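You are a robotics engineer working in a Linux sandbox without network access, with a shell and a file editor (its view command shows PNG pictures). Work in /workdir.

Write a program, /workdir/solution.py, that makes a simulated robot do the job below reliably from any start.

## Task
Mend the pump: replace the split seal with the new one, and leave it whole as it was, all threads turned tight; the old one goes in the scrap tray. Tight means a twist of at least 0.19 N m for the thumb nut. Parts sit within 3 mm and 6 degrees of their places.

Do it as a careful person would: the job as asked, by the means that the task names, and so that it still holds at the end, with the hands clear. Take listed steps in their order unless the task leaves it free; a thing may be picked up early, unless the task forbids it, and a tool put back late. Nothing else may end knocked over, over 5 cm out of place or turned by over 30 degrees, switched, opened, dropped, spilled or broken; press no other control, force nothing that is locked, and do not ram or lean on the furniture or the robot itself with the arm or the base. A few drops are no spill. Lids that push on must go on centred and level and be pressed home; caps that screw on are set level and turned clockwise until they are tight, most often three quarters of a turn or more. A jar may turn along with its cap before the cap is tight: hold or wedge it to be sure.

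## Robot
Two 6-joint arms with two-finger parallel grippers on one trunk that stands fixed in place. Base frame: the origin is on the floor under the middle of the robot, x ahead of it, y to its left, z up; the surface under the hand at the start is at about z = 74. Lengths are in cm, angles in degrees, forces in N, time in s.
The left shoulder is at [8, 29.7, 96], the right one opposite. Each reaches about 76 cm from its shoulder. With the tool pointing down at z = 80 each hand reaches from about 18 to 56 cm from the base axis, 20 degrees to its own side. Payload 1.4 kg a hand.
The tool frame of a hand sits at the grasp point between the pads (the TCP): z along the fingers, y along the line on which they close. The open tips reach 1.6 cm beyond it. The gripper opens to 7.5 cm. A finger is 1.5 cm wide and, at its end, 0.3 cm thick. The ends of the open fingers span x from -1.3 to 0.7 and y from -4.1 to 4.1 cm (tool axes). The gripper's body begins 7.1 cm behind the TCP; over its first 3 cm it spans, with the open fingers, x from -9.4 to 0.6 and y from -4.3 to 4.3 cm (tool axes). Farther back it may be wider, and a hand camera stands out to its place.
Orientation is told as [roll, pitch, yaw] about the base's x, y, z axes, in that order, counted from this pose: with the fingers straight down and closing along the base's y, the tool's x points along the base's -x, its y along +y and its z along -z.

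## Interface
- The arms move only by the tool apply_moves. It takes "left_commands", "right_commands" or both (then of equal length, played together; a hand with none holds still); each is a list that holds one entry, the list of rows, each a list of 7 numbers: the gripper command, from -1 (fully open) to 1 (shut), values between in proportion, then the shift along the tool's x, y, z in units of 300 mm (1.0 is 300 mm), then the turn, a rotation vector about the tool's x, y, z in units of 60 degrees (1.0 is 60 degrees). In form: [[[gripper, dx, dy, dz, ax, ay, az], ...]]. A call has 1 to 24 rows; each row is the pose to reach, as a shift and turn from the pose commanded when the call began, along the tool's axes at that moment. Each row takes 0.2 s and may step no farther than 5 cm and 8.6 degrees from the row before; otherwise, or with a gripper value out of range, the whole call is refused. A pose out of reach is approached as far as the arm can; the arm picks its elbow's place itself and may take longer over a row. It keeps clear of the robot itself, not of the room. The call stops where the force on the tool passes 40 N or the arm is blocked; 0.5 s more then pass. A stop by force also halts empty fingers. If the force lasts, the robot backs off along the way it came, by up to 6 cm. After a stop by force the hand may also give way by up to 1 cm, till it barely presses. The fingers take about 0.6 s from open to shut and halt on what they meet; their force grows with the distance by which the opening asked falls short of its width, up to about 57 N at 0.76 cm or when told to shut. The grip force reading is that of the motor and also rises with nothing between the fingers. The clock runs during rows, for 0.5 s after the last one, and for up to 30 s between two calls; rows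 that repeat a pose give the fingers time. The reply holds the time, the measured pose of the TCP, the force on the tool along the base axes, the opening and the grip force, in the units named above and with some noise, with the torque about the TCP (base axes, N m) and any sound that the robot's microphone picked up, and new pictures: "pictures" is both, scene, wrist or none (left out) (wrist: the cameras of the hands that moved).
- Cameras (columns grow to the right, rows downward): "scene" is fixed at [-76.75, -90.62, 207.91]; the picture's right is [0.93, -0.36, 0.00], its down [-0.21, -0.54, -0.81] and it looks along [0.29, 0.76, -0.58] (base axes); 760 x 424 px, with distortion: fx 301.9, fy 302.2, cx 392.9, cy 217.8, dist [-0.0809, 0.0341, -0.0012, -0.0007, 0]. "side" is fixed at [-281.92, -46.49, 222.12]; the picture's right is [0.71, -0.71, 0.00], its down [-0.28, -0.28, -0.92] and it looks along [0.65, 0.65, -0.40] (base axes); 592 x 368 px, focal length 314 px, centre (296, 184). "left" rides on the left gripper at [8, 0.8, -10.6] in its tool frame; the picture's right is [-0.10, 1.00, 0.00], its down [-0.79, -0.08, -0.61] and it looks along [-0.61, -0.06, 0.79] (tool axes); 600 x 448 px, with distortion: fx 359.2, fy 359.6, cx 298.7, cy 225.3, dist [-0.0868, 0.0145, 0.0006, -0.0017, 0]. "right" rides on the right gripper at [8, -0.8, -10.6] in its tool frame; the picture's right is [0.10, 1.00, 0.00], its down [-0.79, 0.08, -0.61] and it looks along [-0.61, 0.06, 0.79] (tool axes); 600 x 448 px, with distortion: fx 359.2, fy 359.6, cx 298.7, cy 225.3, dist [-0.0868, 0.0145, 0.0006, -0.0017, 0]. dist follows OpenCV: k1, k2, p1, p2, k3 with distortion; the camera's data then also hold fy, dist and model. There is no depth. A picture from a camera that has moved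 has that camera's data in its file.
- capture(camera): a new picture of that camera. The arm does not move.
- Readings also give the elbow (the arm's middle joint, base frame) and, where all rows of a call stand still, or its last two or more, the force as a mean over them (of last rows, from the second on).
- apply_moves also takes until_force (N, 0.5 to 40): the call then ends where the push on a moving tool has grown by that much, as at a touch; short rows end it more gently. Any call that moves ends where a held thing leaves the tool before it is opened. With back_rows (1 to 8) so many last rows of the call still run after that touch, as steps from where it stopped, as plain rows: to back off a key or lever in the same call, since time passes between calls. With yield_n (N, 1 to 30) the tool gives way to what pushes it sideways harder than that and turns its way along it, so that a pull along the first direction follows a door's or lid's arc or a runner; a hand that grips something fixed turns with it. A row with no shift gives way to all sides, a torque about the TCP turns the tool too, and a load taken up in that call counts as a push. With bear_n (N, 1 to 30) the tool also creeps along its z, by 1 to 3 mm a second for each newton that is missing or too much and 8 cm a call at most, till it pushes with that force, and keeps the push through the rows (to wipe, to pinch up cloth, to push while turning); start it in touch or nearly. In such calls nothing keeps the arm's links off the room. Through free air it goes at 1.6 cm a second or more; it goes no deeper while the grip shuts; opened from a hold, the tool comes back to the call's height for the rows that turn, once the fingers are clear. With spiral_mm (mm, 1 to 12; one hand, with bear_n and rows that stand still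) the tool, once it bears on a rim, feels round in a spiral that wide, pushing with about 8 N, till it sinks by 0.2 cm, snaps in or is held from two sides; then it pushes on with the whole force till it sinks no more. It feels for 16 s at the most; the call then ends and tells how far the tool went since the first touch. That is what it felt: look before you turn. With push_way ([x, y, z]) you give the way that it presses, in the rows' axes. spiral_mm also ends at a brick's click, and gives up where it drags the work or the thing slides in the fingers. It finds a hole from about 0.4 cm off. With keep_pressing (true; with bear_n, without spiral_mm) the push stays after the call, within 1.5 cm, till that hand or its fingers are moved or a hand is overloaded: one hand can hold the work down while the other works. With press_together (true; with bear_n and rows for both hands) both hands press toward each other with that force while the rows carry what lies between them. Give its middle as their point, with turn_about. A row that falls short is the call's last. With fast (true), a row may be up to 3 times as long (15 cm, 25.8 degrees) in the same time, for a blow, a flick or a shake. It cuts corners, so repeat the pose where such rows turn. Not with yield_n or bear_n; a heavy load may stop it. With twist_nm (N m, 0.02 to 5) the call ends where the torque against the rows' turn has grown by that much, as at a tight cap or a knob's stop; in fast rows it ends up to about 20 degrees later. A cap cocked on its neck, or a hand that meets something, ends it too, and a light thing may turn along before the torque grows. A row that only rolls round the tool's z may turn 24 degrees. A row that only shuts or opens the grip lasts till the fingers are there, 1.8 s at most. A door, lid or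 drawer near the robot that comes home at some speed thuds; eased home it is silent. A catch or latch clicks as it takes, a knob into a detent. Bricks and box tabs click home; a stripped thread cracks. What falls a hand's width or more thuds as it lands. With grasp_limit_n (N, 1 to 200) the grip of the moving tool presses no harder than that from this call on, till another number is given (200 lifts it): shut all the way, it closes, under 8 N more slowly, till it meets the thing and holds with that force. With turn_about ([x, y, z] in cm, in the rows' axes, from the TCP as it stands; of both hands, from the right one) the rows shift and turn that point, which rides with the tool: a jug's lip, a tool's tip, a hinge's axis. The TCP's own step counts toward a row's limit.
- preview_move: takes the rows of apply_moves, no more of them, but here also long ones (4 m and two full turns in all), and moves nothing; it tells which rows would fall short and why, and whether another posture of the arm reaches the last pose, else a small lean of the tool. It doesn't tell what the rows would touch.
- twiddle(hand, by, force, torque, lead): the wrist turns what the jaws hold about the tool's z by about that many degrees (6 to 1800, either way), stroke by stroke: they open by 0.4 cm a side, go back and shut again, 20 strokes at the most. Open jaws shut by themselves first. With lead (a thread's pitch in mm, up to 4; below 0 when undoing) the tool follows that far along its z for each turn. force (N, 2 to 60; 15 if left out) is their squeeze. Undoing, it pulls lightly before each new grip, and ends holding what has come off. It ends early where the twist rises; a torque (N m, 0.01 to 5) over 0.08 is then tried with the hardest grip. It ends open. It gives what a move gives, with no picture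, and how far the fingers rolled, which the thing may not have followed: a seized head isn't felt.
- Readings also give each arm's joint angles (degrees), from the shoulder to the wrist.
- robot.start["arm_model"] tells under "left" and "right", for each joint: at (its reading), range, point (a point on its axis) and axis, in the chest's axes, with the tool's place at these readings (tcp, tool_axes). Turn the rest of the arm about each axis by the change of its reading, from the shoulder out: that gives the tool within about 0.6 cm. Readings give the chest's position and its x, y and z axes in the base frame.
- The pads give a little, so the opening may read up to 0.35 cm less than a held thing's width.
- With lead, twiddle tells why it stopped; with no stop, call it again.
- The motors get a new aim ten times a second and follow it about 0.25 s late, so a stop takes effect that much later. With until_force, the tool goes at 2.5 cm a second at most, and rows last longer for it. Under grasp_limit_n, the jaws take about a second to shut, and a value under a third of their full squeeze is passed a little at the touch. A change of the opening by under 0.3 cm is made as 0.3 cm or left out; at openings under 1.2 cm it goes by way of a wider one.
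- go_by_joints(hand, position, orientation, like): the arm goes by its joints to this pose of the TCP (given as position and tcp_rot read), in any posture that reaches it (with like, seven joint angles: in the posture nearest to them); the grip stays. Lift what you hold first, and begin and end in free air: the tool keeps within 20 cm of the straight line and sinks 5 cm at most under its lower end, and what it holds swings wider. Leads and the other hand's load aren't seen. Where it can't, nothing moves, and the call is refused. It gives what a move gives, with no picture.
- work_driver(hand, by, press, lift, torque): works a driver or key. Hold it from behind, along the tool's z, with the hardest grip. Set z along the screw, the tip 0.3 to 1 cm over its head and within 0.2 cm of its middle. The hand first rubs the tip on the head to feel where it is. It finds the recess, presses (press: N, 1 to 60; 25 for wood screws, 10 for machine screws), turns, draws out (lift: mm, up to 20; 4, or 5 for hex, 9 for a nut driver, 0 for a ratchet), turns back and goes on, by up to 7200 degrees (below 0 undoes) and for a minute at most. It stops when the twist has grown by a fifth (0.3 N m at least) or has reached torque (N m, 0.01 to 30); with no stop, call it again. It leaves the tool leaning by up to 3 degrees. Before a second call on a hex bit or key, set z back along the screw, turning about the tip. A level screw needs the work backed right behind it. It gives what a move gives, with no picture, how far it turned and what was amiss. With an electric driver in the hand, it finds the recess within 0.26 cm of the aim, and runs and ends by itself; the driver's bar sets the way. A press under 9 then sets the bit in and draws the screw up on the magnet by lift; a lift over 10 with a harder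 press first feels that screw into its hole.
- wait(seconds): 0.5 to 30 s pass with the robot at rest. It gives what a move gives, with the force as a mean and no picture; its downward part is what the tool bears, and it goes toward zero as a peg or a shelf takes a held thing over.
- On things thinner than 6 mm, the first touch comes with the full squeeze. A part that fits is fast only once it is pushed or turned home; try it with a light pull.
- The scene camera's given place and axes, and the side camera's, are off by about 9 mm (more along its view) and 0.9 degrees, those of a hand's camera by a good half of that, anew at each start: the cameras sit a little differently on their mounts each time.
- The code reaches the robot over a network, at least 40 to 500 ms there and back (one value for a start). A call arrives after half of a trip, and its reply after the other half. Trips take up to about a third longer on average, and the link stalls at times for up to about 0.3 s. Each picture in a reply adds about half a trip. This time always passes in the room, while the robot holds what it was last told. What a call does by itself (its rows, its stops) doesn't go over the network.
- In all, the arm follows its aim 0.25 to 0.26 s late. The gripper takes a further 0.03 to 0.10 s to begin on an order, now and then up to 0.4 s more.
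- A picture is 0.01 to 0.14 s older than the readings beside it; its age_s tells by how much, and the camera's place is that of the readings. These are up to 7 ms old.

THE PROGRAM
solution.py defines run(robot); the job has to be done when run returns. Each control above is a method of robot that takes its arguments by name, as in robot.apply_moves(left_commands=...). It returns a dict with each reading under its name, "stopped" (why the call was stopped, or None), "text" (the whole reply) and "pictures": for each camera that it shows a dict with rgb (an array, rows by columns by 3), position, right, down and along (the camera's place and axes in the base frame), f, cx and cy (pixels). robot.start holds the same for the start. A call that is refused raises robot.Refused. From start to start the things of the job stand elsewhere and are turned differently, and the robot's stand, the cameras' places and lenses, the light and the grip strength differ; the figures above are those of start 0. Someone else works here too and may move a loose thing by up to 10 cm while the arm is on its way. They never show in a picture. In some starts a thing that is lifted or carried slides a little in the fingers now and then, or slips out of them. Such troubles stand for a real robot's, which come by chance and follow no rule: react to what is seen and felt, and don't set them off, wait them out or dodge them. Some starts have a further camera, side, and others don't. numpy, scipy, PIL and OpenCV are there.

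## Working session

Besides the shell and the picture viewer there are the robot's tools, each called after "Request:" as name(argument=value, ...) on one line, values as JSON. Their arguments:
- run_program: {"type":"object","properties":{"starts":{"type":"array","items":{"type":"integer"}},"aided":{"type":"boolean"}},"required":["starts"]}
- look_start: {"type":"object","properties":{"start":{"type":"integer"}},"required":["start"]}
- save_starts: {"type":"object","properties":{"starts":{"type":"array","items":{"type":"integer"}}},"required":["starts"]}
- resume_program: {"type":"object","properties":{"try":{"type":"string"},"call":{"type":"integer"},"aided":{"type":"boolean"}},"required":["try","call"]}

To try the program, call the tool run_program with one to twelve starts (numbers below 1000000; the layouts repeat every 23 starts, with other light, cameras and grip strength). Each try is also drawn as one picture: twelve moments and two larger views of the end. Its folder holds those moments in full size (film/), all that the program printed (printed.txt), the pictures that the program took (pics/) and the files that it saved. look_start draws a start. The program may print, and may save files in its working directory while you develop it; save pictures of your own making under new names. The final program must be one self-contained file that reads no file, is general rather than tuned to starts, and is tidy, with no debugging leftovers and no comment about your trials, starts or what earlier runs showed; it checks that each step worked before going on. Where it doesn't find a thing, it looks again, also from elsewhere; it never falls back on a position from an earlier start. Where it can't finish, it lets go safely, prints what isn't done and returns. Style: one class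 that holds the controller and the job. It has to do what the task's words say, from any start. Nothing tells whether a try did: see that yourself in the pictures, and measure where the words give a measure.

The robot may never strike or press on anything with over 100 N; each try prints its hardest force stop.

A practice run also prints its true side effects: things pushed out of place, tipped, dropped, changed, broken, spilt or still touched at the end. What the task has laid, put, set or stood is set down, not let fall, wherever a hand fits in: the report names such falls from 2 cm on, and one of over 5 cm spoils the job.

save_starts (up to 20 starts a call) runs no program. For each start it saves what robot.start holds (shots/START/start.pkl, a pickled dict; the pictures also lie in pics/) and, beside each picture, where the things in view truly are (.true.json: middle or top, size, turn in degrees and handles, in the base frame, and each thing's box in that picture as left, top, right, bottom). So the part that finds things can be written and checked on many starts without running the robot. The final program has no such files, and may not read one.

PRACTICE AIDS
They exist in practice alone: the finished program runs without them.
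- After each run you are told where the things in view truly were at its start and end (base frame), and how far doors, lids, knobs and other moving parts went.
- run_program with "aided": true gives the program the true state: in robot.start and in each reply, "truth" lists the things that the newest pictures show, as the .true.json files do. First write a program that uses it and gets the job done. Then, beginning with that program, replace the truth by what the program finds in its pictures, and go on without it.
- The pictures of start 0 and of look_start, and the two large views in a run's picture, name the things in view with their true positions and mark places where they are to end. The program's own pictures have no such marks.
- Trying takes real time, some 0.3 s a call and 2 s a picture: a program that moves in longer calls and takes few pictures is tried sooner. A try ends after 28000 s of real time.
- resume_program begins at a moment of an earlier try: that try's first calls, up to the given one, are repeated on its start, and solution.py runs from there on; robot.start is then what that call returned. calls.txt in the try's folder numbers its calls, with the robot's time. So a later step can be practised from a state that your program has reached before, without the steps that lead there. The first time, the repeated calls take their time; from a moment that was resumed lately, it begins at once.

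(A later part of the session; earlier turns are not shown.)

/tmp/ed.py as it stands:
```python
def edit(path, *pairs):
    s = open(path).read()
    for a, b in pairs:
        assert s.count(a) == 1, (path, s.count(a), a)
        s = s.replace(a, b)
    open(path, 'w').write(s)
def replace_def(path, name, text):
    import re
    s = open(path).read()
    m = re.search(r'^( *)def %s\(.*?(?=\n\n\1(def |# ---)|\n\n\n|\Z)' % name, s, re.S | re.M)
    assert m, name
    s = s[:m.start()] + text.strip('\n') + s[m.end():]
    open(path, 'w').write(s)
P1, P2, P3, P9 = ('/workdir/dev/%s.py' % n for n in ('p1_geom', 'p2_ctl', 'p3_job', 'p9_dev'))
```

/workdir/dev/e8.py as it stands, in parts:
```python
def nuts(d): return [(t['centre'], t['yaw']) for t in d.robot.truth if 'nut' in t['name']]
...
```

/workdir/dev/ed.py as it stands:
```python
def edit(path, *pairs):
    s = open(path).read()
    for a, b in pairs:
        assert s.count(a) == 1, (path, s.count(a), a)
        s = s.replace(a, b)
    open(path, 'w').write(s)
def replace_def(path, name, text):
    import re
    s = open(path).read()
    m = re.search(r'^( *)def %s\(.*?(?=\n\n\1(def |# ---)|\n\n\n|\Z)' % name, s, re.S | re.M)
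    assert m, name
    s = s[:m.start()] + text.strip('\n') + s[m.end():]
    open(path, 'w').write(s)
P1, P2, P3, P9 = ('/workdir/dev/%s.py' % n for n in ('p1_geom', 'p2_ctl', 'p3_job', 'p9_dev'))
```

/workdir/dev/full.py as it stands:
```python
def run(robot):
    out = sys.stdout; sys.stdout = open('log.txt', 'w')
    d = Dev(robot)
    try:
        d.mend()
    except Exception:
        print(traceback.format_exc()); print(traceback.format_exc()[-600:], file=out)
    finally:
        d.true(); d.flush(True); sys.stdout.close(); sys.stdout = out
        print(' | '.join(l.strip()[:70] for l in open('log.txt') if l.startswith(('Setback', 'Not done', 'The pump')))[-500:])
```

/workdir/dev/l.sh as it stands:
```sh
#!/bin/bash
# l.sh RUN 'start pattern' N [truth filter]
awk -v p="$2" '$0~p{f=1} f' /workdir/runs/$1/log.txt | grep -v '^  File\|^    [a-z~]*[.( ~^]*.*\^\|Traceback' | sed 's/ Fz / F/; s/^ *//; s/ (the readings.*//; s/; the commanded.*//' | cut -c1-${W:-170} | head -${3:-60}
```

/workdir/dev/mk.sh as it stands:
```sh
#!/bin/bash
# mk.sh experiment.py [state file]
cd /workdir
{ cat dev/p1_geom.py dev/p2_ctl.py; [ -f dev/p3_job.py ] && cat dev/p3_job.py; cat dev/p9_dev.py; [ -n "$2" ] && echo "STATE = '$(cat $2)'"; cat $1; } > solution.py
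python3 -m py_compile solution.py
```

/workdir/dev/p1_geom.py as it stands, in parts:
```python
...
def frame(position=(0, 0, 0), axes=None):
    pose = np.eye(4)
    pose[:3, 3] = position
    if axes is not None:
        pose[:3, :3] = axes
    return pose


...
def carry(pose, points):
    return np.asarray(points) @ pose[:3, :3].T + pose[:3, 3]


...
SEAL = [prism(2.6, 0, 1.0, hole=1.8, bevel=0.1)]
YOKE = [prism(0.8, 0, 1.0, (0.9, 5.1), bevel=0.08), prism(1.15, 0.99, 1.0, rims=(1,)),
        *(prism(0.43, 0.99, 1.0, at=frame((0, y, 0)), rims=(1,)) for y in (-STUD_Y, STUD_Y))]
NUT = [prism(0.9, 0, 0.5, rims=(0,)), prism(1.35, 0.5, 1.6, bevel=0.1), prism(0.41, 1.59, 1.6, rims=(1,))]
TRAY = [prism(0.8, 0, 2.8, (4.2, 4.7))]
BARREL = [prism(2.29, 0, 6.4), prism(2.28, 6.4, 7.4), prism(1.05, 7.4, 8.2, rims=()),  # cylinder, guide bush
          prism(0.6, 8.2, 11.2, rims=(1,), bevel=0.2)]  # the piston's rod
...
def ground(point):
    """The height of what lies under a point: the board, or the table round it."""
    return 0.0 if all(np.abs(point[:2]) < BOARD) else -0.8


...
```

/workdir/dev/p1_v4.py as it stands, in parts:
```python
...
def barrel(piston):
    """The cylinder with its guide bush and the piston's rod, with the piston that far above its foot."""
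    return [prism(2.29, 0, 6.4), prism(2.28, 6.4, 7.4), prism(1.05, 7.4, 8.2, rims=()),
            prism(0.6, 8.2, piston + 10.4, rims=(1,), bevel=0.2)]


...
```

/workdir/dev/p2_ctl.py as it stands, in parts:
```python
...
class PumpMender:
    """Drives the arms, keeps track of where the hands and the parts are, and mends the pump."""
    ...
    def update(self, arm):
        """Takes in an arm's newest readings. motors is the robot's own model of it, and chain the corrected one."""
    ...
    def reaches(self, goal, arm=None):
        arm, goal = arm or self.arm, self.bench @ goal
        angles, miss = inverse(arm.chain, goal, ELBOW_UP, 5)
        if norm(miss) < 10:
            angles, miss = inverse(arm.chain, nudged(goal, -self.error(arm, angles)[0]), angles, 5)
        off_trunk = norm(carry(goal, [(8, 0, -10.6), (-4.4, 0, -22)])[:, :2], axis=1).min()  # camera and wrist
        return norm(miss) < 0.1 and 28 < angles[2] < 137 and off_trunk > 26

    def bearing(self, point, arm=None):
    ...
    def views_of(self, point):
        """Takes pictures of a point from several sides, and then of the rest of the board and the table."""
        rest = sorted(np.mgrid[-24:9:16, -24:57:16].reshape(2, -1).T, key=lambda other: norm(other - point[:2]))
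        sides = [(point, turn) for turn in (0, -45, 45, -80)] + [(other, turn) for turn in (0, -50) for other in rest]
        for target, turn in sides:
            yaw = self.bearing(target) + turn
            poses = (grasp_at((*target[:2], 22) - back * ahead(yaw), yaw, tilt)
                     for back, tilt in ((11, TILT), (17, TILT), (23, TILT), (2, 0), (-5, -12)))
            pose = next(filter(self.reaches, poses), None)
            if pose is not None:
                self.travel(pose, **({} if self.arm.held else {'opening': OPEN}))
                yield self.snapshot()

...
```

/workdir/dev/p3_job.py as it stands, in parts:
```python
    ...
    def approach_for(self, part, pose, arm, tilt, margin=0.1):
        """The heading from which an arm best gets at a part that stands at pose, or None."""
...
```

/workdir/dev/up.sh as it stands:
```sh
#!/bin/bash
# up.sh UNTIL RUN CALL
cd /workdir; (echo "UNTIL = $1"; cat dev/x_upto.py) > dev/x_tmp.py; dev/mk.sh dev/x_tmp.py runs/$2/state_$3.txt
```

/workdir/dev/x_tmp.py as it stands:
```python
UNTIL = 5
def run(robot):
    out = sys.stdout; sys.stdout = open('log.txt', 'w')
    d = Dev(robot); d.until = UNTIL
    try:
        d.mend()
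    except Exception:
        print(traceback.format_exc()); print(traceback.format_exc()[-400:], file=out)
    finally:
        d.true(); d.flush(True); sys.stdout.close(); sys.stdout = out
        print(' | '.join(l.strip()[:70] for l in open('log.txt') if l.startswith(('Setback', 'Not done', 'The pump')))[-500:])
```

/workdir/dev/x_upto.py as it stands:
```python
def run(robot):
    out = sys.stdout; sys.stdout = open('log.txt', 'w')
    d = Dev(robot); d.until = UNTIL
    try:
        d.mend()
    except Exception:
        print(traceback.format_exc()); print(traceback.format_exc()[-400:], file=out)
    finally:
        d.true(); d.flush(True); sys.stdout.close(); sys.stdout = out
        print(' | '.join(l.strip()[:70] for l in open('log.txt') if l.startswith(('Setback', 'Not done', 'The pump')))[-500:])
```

```bash
cd /workdir && cat > /tmp/e.py <<'E'
exec(open('/workdir/dev/ed.py').read())
edit(P2,
('''        off_trunk = norm(carry(goal, [(8, 0, -10.6), (-4.4, 0, -22)])[:, :2], axis=1).min()  # camera and wrist
        return norm(miss) < 0.1 and 28 < angles[2] < 137 and off_trunk > 26
''','''        x, y, _ = carry(goal, [(8, 0, -10.6), (-4.4, 0, -22)]).T  # camera and wrist
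        clear_of_body = all(np.hypot(x, y) > 26) and all((x > 11) | (np.abs(y) > 42))
        return norm(miss) < 0.1 and 28 < angles[2] < 137 and clear_of_body
'''))
E
python3 /tmp/e.py; cat > dev/an23.py <<'E'
import sys,pickle,glob,base64,zlib,types
src=''.join(open(f'/workdir/dev/{n}.py').read() for n in ('p1_geom','p2_ctl','p3_job'))
exec(src)
np.set_printoptions(precision=1,suppress=True,linewidth=200)
def load(run,call):
    d=PumpMender.__new__(PumpMender); d.__dict__.update(pickle.loads(zlib.decompress(base64.b64decode(open(f'/workdir/runs/{run}/state_{call}.txt').read()))))
    d.old_seal.shape=d.new_seal.shape=SEAL; d.yoke.shape,d.tray.shape,d.barrel.shape=YOKE,TRAY,BARREL
    for n in d.nuts: n.shape=NUT
    return d
if __name__=='__main__':
  for run,call in (('052_start32',56),('052_start24',90),('052_start33',None)):
    call=call or sorted(int(p.split('_')[-1][:-4]) for p in glob.glob(f'/workdir/runs/{run}/state_*'))[6]
    d=load(run,call); P=[]; d.arm.held=None
    d.travel=lambda pose,**k:P.append(pose); d.snapshot=lambda:None
    list(d.views_of(np.array([-5.,15])))
    print(run,len(P),' '.join('(%d %d)'%tuple((d.bench@p)[:2,3]) for p in P))
    for x in range(-26,18,6):
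        row=''
        for y in range(60,-40,-4):
            n=0
            for p in P:
                c=carry(inv(p@d.arm.mount),(x,y,0))
                n+=c[2]>0 and abs(c[0]/c[2])<.8 and -.58<c[1]/c[2]<.12 and norm((p@d.arm.mount)[:2,3]-(x,y))<40
            pose=frame((x,y,ground((x,y))))
            r=any(d.approach_for(d.nuts[0],pose,d.arm,t) is not None for t in (20,30,10))
            row+='%d%s '%(min(n,9),'+' if r else ' ')
        print('%3d'%x,row)
E
python3 dev/an23.py
```

```text
052_start32 32 (28 20) (34 26) (37 14) (41 26) (26 15) (24 26) (41 13) (40 25) (25 23) (25 36) (42 0) (41 38) (18 39) (28 49) (36 -5) (42 50) (19 55) (35 20) (30 34) (49 19) (45 34) (23 19) (19 26) (38 3) (26 46) (43 47) (25 2) (18 41) (25 58) (41 60) (29 -8) (9 54)
-26 3+ 3+ 4+ 3  3  3  3  2  3  5  5  6  8  7  6  7  6  5  4  3  2  2  1  1  1  
-20 5+ 4+ 4+ 4+ 3  4  5  5  6  7  6  7  8  8  9+ 8+ 7+ 5  5+ 4+ 3+ 3+ 2+ 2  2  
-14 7+ 7+ 6+ 6+ 7+ 7+ 8  8  8  8  9+ 9+ 9+ 9+ 9+ 9+ 8+ 7+ 4+ 4+ 4+ 4+ 3  2  2  
 -8 6+ 7+ 7+ 9+ 9+ 9+ 8+ 9+ 9+ 9+ 9+ 9+ 9+ 9+ 9+ 8+ 7+ 7+ 4+ 4+ 4+ 5+ 4  3  2  
 -2 5+ 6+ 6+ 9+ 9+ 9+ 9+ 9+ 9+ 9+ 9+ 9+ 9+ 9  9  9  8  6  4+ 5+ 5+ 4  3  3  1  
  4 7+ 8+ 9+ 8+ 9+ 9+ 9+ 9+ 9+ 9+ 9+ 9+ 9+ 9  9  8  8  6  4  4  3  3  2  1  0  
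 10 4+ 5+ 7+ 7+ 7+ 9+ 9+ 9+ 9+ 9+ 9+ 9+ 9+ 9+ 7+ 8+ 7+ 6  4  3  3  2  2  0  0  
 16 3  4  5  5  5  5  5  7  7  7  6  7  9  7  8  7  5  4  4  3  3  1  0  0  0  
052_start24 30 (23 27) (27 35) (32 24) (34 28) (29 19) (29 34) (36 22) (36 33) (22 43) (38 9) (37 46) (14 49) (25 57) (39 -4) (38 59) (12 56) (28 30) (22 42) (42 29) (39 42) (32 14) (20 53) (46 14) (37 55) (21 12) (4 48) (35 -2) (20 66) (26 0) (5 62)
-26 4+ 5+ 4+ 3+ 3+ 2  2  1  1  1  2  3  2  4  4  6  6  4  4  4  3  3  2  2  0  
-20 6+ 5+ 5+ 5+ 3+ 3+ 3  4  1  2  4  3  5  4  4  5  7  5  6  5  4  3  2  2  2+ 
-14 6+ 7+ 7+ 7+ 8+ 8+ 7+ 7  6  4  5  5  7  7  7  7+ 8+ 8+ 4+ 6+ 5+ 4+ 3+ 2+ 3+ 
 -8 6+ 7+ 7+ 9+ 9+ 8+ 8+ 9+ 9+ 7+ 9+ 9+ 9+ 9+ 9+ 7+ 8+ 7+ 5+ 4+ 6+ 6+ 4+ 4+ 3+ 
 -2 6+ 6+ 8+ 8+ 8+ 8+ 9+ 9+ 9+ 9+ 9+ 9+ 9+ 9  9  9  9  7  5+ 6+ 6+ 7+ 4+ 4+ 3  
  4 5+ 5+ 7+ 9+ 9+ 9+ 9+ 9+ 9+ 9+ 9+ 9+ 9+ 9  9  9  9  8  5  5+ 5+ 4  3  2  2  
 10 3+ 4+ 5+ 6+ 7+ 7+ 8+ 9+ 9+ 9+ 9+ 9+ 9+ 9+ 9+ 9+ 9+ 8+ 4+ 5+ 4  3  3  2  2  
 16 2  3  3  4  5  6  5  5  7  8  8  9  9  9  8  6  6  5  4  4  3  2  2  2  2  
052_start33 34 (33 34) (35 42) (37 27) (30 29) (31 40) (46 29) (46 41) (23 29) (24 44) (31 18) (33 53) (46 16) (48 55) (23 14) (19 51) (32 5) (35 68) (47 3) (40 61) (21 66) (34 38) (31 50) (50 38) (43 54) (24 31) (14 47) (38 24) (30 63) (48 34) (25 24) (14 59) (41 8) (29 8) (15 74)
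-26 4+ 6+ 5+ 4+ 4+ 4+ 5+ 3+ 5+ 4  4  3  3  3  3  4  6  6  6  6+ 6+ 5  3  4  4+ 
-20 5+ 6+ 6+ 7+ 6+ 5+ 6+ 7+ 5+ 5+ 4+ 6+ 6+ 4  6  8+ 9+ 8+ 7+ 7+ 7+ 6+ 5+ 5+ 3+ 
-14 6+ 6+ 6+ 8+ 8+ 8+ 8+ 9+ 9+ 8+ 8+ 9+ 7+ 9+ 9+ 9+ 9+ 9+ 9+ 6+ 6+ 8+ 5+ 4+ 4+ 
 -8 6  6+ 6+ 9+ 7+ 9+ 9+ 9+ 9+ 9+ 9+ 9+ 9+ 9+ 9+ 9+ 9+ 9+ 9+ 8+ 8+ 5+ 4+ 4+ 4+ 
 -2 5  6  6+ 6+ 8+ 7+ 7+ 9+ 9+ 9+ 9+ 9+ 9+ 9  9  9  9  9  9+ 8+ 6+ 5+ 6+ 5+ 4+ 
  4 4  4  6  7+ 7+ 7+ 9+ 9+ 9+ 9+ 9+ 9+ 9+ 9  9  9  9  9  9+ 5+ 6+ 4  4  4  4  
 10 3  3  3  5  8  8  7+ 8+ 9+ 9+ 9+ 9+ 9+ 9+ 9+ 9+ 8+ 7+ 7  5  4  4  4  3  2  
 16 0  1  3  4  5  5  4  6  6  5  7  8  7  6  6  6  6  7  5  3  2  3  3  2  1  
```

```bash
cd /workdir && sed -i 's/np.mgrid\[-24:9:16, -24:57:16\]/np.mgrid[-24:9:16, -24:41:16]/' dev/p2_ctl.py && dev/up.sh 13 052_start32 56
```

```text
(no output)
```

Request:
resume_program(try="052_start32", call=56, aided=true)

```text
start 32: the program ran to its end; ended at 953 s after 461 calls; force stops 0; side effects: none; picture: runs/054_start32/film.png
truly, at the start (base frame, cm): new seal middle [49.7, -13.9, 75.3], turned 113.0 degrees; pump cylinder middle [44.0, 1.0, 82.2], turned -90.0 degrees; pump piston middle [44.0, 1.0, 85.0], turned -90.0 degrees; stroke spacer middle [44.0, 1.0, 82.2], turned -90.0 degrees; guide bush middle [44.0, 1.0, 86.0], turned -90.0 degrees; pump yoke middle [44.0, 1.0, 86.9], turned -90.0 degrees; thumb nut middle [44.0, 5.5, 88.2], turned -90.0 degrees; thumb nut middle [44.0, -3.5, 88.2], turned -90.0 degrees; split seal middle [44.0, 1.0, 78.5], turned -90.0 degrees; scrap tray top [53.0, -25.5, 75.2], turned -90.0 degrees; valve block middle [44.0, 1.0, 81.8], turned -90.0 degrees; service board middle [44.0, 1.0, 74.4], turned -90.0 degrees; scrap tray middle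 [53.0, -25.5, 76.2], turned -90.0 degrees; orange cloth middle [39.4, -47.4, 76.5], its own corners [[48.0, -44.8, 74.5], [46.2, -51.8, 74.5], [42.8, -51.5, 75.0], [33.3, -39.0, 74.5]], 26% lying open; cloth tray middle [41.0, -47.5, 75.2], turned -90.0 degrees
truly, at the end (base frame, cm): new seal middle [43.9, 1.0, 78.5], turned 76.0 degrees; pump cylinder middle [44.0, 1.0, 82.2], turned -90.0 degrees; pump piston middle [44.0, 1.0, 85.0], turned -90.0 degrees; stroke spacer middle [44.0, 1.0, 82.2], turned -90.0 degrees; guide bush middle [44.0, 1.0, 86.0], turned -90.0 degrees; pump yoke middle [44.0, 1.0, 86.9], turned -90.0 degrees; thumb nut middle [44.0, 5.5, 88.3], turned 37.0 degrees; thumb nut middle [44.0, -3.5, 88.2], turned -22.0 degrees; split seal middle [37.3, -6.7, 75.3], turned -1.0 degrees; scrap tray top [53.0, -25.5, 75.2], turned -90.0 degrees; orange cloth middle [39.4, -47.4, 76.5], its own corners [[48.0, -44.8, 74.5], [46.2, -51.8, 74.5], [42.8, -51.5, 75.0], [33.3, -39.0, 74.5]], 26% lying open; cloth tray middle [41.0, -47.5, 75.2], turned -90.0 degrees; scrap tray middle [53.0, -25.5, 76.2], turned -90.0 degrees
truly, parts that move: pink mailer lid turns from 90 (shut) to 0 (open) degrees: -0 at the start, -0 to -0 on the way, -0 at the end; pink mailer left front ear turns from 90 (shut) to 0 (open) degrees: -0 at the start, -0 to -0 on the way, -0 at the end
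Setback: the left nut cannot be reached. | The pump is mended, and the old seal lies in the scrap tray.
```

```bash
cd /workdir && grep -v '^    spot left nut  F' runs/054_start32/log.txt | sed 's/ Fz / F/; s/^ *//' | cut -c1-190 | sed -n '1,22p'; W=190 dev/l.sh 054_start32 '>> left nut: board -> pump' 50
```

```text
truth new 5.7,-14.9,0.5; cylin 0,0,7.4; pisto 0,0,10.2; yoke 0,0,12.1 y-90; nut 0,-4.5,13.4; split 0,0,3.7; block 0,0,7 y-90
>> left nut: None -> board call 56 t 133.3 left
spot left nut -26.12 2.44 -0.58 -0.07 -0.02 0 0.31 75 F-2.4 w 7.44 v28 r0.56/886
spot left nut -23.71 25.24 -0.67 -0.04 0.03 0 0.36 73 F-0.9 w 7.44 v30 r0.53/837
spot left nut -15.05 -4.26 -0.08 -0.02 -0.01 0 0.28 67 F1.7 w 7.44 v31 r0.63/833
spot left nut 20.71 16.69 -0.78 -0.02 -0.09 0 0.39 75 F-1.6 w 7.44 v33 r0.65/449
spot left nut -27.02 4.97 -0.81 0.08 0.08 -0.01 0.36 64 F0.5 w 7.44 v35 r0.51/157
spot left nut -0.98 60.17 -0.78 0.07 -0.04 0 0.42 75 F2.1 w 7.44 v36 X0.00/0
spot left nut 17.97 59.55 -0.75 0.08 -0.05 0 0.37 76 F-1.7 w 7.44 v37 X0.00/0
spot left nut -22.63 47.85 -1.11 -0.06 0.02 0 0.67 64 F-1.7 w 7.44 v39 X0.00/0
locate left nut -22.72 48.11 -1.16 0 0.05 0 0.68 64 F-2.3 w 7.44 v40 X0.00/0
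truth new 5.7,-14.9,0.5; cylin 0,0,7.4; pisto 0,0,10.2; yoke 0,0,12.1 y-90; nut -22.3,47.6,0; nut 0,-4.5,13.4; split 0,0,3.7
>> right nut: pump -> board call 84 t 201.5 left
right nut 0 -4.49 12.55 0.43 -0.03 0 0.81 F0.3 w 3.77 v44 r0.62/284
right nut -0.01 -4.49 12.6 0.06 0.3 0 0.71 F1.0 w 2.44 v45 r0.65/814
right nut -0.01 -4.5 12.65 -0.22 0.32 0 0.74 F4.9 w 2.44 v46 r0.64/820
right nut -0.02 -4.48 12.69 0.16 0.28 0 0.76 F-1.3 w 2.44 v47 r0.62/821
right nut -0.02 -4.5 12.73 -0.32 0.41 0 0.76 F-0.1 w 2.44 v48 r0.64/812
right nut -0.03 -4.48 12.9 0.11 0.17 0 0.76 F-4.5 w 2.44 v49 r0.60/825
right nut -0.02 -4.51 12.87 -0.41 0.13 0 0.75 F-6.2 w 2.44 v50 r0.62/804
right nut -0.03 -4.51 12.92 -0.35 0.24 0 0.75 F-8.5 w 2.44 v51 r0.62/807
right nut -0.01 -4.52 12.92 -0.39 0.3 0 0.75 F-4.2 w 2.44 v52 r0.63/807
>> left nut: board -> pump call 444 t 802.3 left
Setback: the left nut cannot be reached.
truth new -0.1,0,3.7; cylin 0,0,7.4; pisto 0,0,10.2 t1; yoke 0,0,12.1 y-90; nut 0,-4.5,13.4; split -6.7,-7.7,0.5; block 0,0,7 y-90
truth new -0.1,0,3.7; cylin 0,0,7.4; pisto 0,0,10.2 t1; yoke 0,0,12.1 y-90; nut 0,-4.5,13.4; split -6.7,-7.7,0.5; block 0,0,7 y-90
>> left nut: None -> pump call 447 t 805.5 left
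spot left nut -22.98 48.18 -1.14 0.05 0.08 0.01 0.68 64 F-1.5 w 7.51 v182 X0.00/0
locate left nut -22.27 47.83 -0.94 0.01 0.02 0.01 0.66 69 F0.1 w 7.51 v184 r0.47/156
truth new -0.1,0,3.7; cylin 0,0,7.4; pisto 0,0,10.2 t1; yoke 0,0,12.1 y-90; nut -22.3,47.6,0; nut 0,-4.5,13.4; split -6.7,-7.7,0.5
>> left nut: board -> pump call 454 t 821.3 left
locate left nut -22.51 48.09 -0.57 0.02 0.07 0.03 0.67 75 F0.1 w 4.85 v185 X0.65/50
locate left nut -22.61 48.24 -0.58 0.09 0.08 0.02 0.71 76 F0.2 w 4.85 v186 X0.66/51
pick -0.09 0.18 -1.5 F0.2 w 4.85 v186 X0.66/51
locate left nut -22.6 48.25 -0.6 0.15 0.19 0.02 0.66 76 F2.2 w 4.85 v187 X0.73/35
pick 0.03 0.24 -0.01 F2.2 w 4.85 v187 X0.73/35
held -22.72 47.94 1.83 -0.25 0.59 -45.04 0.7 F-1.7 w 2.59 v188 X0.00/0
truth new -0.1,0,3.7; cylin 0,0,7.4; pisto 0,0,10.2 t1; yoke 0,0,12.1 y-90; nut -22.4,47.4,2.3; nut 0,-4.5,13.4; split -6.7,-7.7,0.5
>> left nut: hand -> pump call 463 t 834.7 left
sits 30.79 0.26 -0.02 1.04 F-1.7 w 2.59 v188 X0.00/0
held -6.24 27.04 2.8 -0.55 1.27 -59.9 0.56 F-2.8 w 2.59 v189 X0.64/67
locate left nut -5.95 26.78 0.06 0.01 0.05 -59.79 0.44 75 F-1.5 w 4.18 v190 r0.56/205
truth new -0.1,0,3.7; cylin 0,0,7.4; pisto 0,0,10.2 t1; yoke 0,0,12.1 y-90; nut -5.9,26.8,0.8; nut 0,-4.5,13.4; split -6.7,-7.7,0.5; block 0,0,7 y-90
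>> left nut: board -> pump call 470 t 845.6 left
locate left nut -5.63 26.59 -0.29 0.01 0.02 -59.79 0.55 72 F1.6 w 4.77 v191 X0.63/45
locate left nut -5.58 26.55 -0.37 0.08 -0.11 -59.79 0.53 73 F0.8 w 4.77 v192 X0.68/27
pick 0.1 -0.06 -1.72 F0.8 w 4.77 v192 X0.68/27
locate left nut -5.66 26.52 -0.36 0.13 -0.06 -59.79 0.58 75 F1.6 w 4.77 v193 X0.74/14
pick -0.02 0.06 0.01 F1.6 w 4.77 v193 X0.74/14
held -5.85 26.51 1.98 0.1 0.39 -0.09 0.67 F-3.4 w 2.55 v194 X0.66/38
truth new -0.1,0,3.7; cylin 0,0,7.4; pisto 0,0,10.2 t1; yoke 0,0,12.1 y-90; nut -6.1,26.7,3; nut 0,-4.5,13.4; split -6.7,-7.7,0.5; block 0,0,7 y-90
>> left nut: hand -> pump call 479 t 858.8 left
sits 20.29 0.09 -0.01 1.05 F-3.4 w 2.55 v194 X0.66/38
held -0.07 4.7 16.98 -0.3 -0.3 -0.19 0.7 F-2.5 w 2.55 v195 r0.63/720
sits 20.45 0.16 -0.02 1 F-2.5 w 2.55 v195 r0.63/720
held -0.18 4.76 14.7 0.49 0.52 0.08 0.72 F-0.1 w 2.55 v196 r0.64/786
line 0.18 -0.32 0 0.7 F-0.1 w 2.55 v196 r0.64/786
held -0.02 4.48 14.76 -0.43 0.4 -0.02 0.71 F-0.3 w 2.55 v197 r0.62/775
line 0.02 -0.04 0 0.76 F-0.3 w 2.55 v197 r0.62/775
held -0.07 4.51 13.84 0.41 1.25 -0.03 0.63 F-1.0 w 2.55 v198 r0.63/798
held -0.03 4.51 13.32 0.75 1.07 -0.01 0.71 F1.7 w 2.55 v199 r0.62/805
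left nut 0.01 4.5 13.31 0.28 0.42 0 0.7 F-0.9 w 3.77 v200 r0.55/544
truth new -0.1,0,3.7; cylin 0,0,7.4; pisto 0,0,10.2 t1; yoke 0,0,12.1 y-90; nut 0,4.5,14.1; nut 0,-4.5,13.4; split -6.7,-7.7,0.5; block 0,0,7 y-90
>> left nut: loose -> pump call 492 t 876.4 left
left nut 0.01 4.5 13.3 0.16 0.45 0 0.69 F-0.9 w 3.77 v201 r0.59/540
left nut 0 4.52 13.15 -0.07 0.18 0 0.71 F0.4 w 2.59 v202 r0.55/559
left nut 0.03 4.49 13.13 0.26 0.11 0 0.72 F1.8 w 2.55 v203 r0.58/554
left nut 0.04 4.51 13.08 0 0.04 0 0.74 F0.4 w 2.55 v204 r0.56/553
left nut 0.03 4.5 13.03 0.12 0.1 0 0.76 F1.3 w 2.55 v205 r0.60/555
left nut 0.01 4.52 12.95 -0.12 0.13 0 0.78 F-0.8 w 2.55 v206 r0.59/550
left nut 0.03 4.51 12.9 -0.03 0.39 0 0.78 F0.1 w 2.48 v207 r0.56/547
left nut 0.02 4.51 12.84 0.25 0.22 0 0.84 F2.2 w 2.48 v208 r0.57/545
```

```bash
cd /workdir && dev/mk.sh dev/full.py
```

```text
(no output)
```

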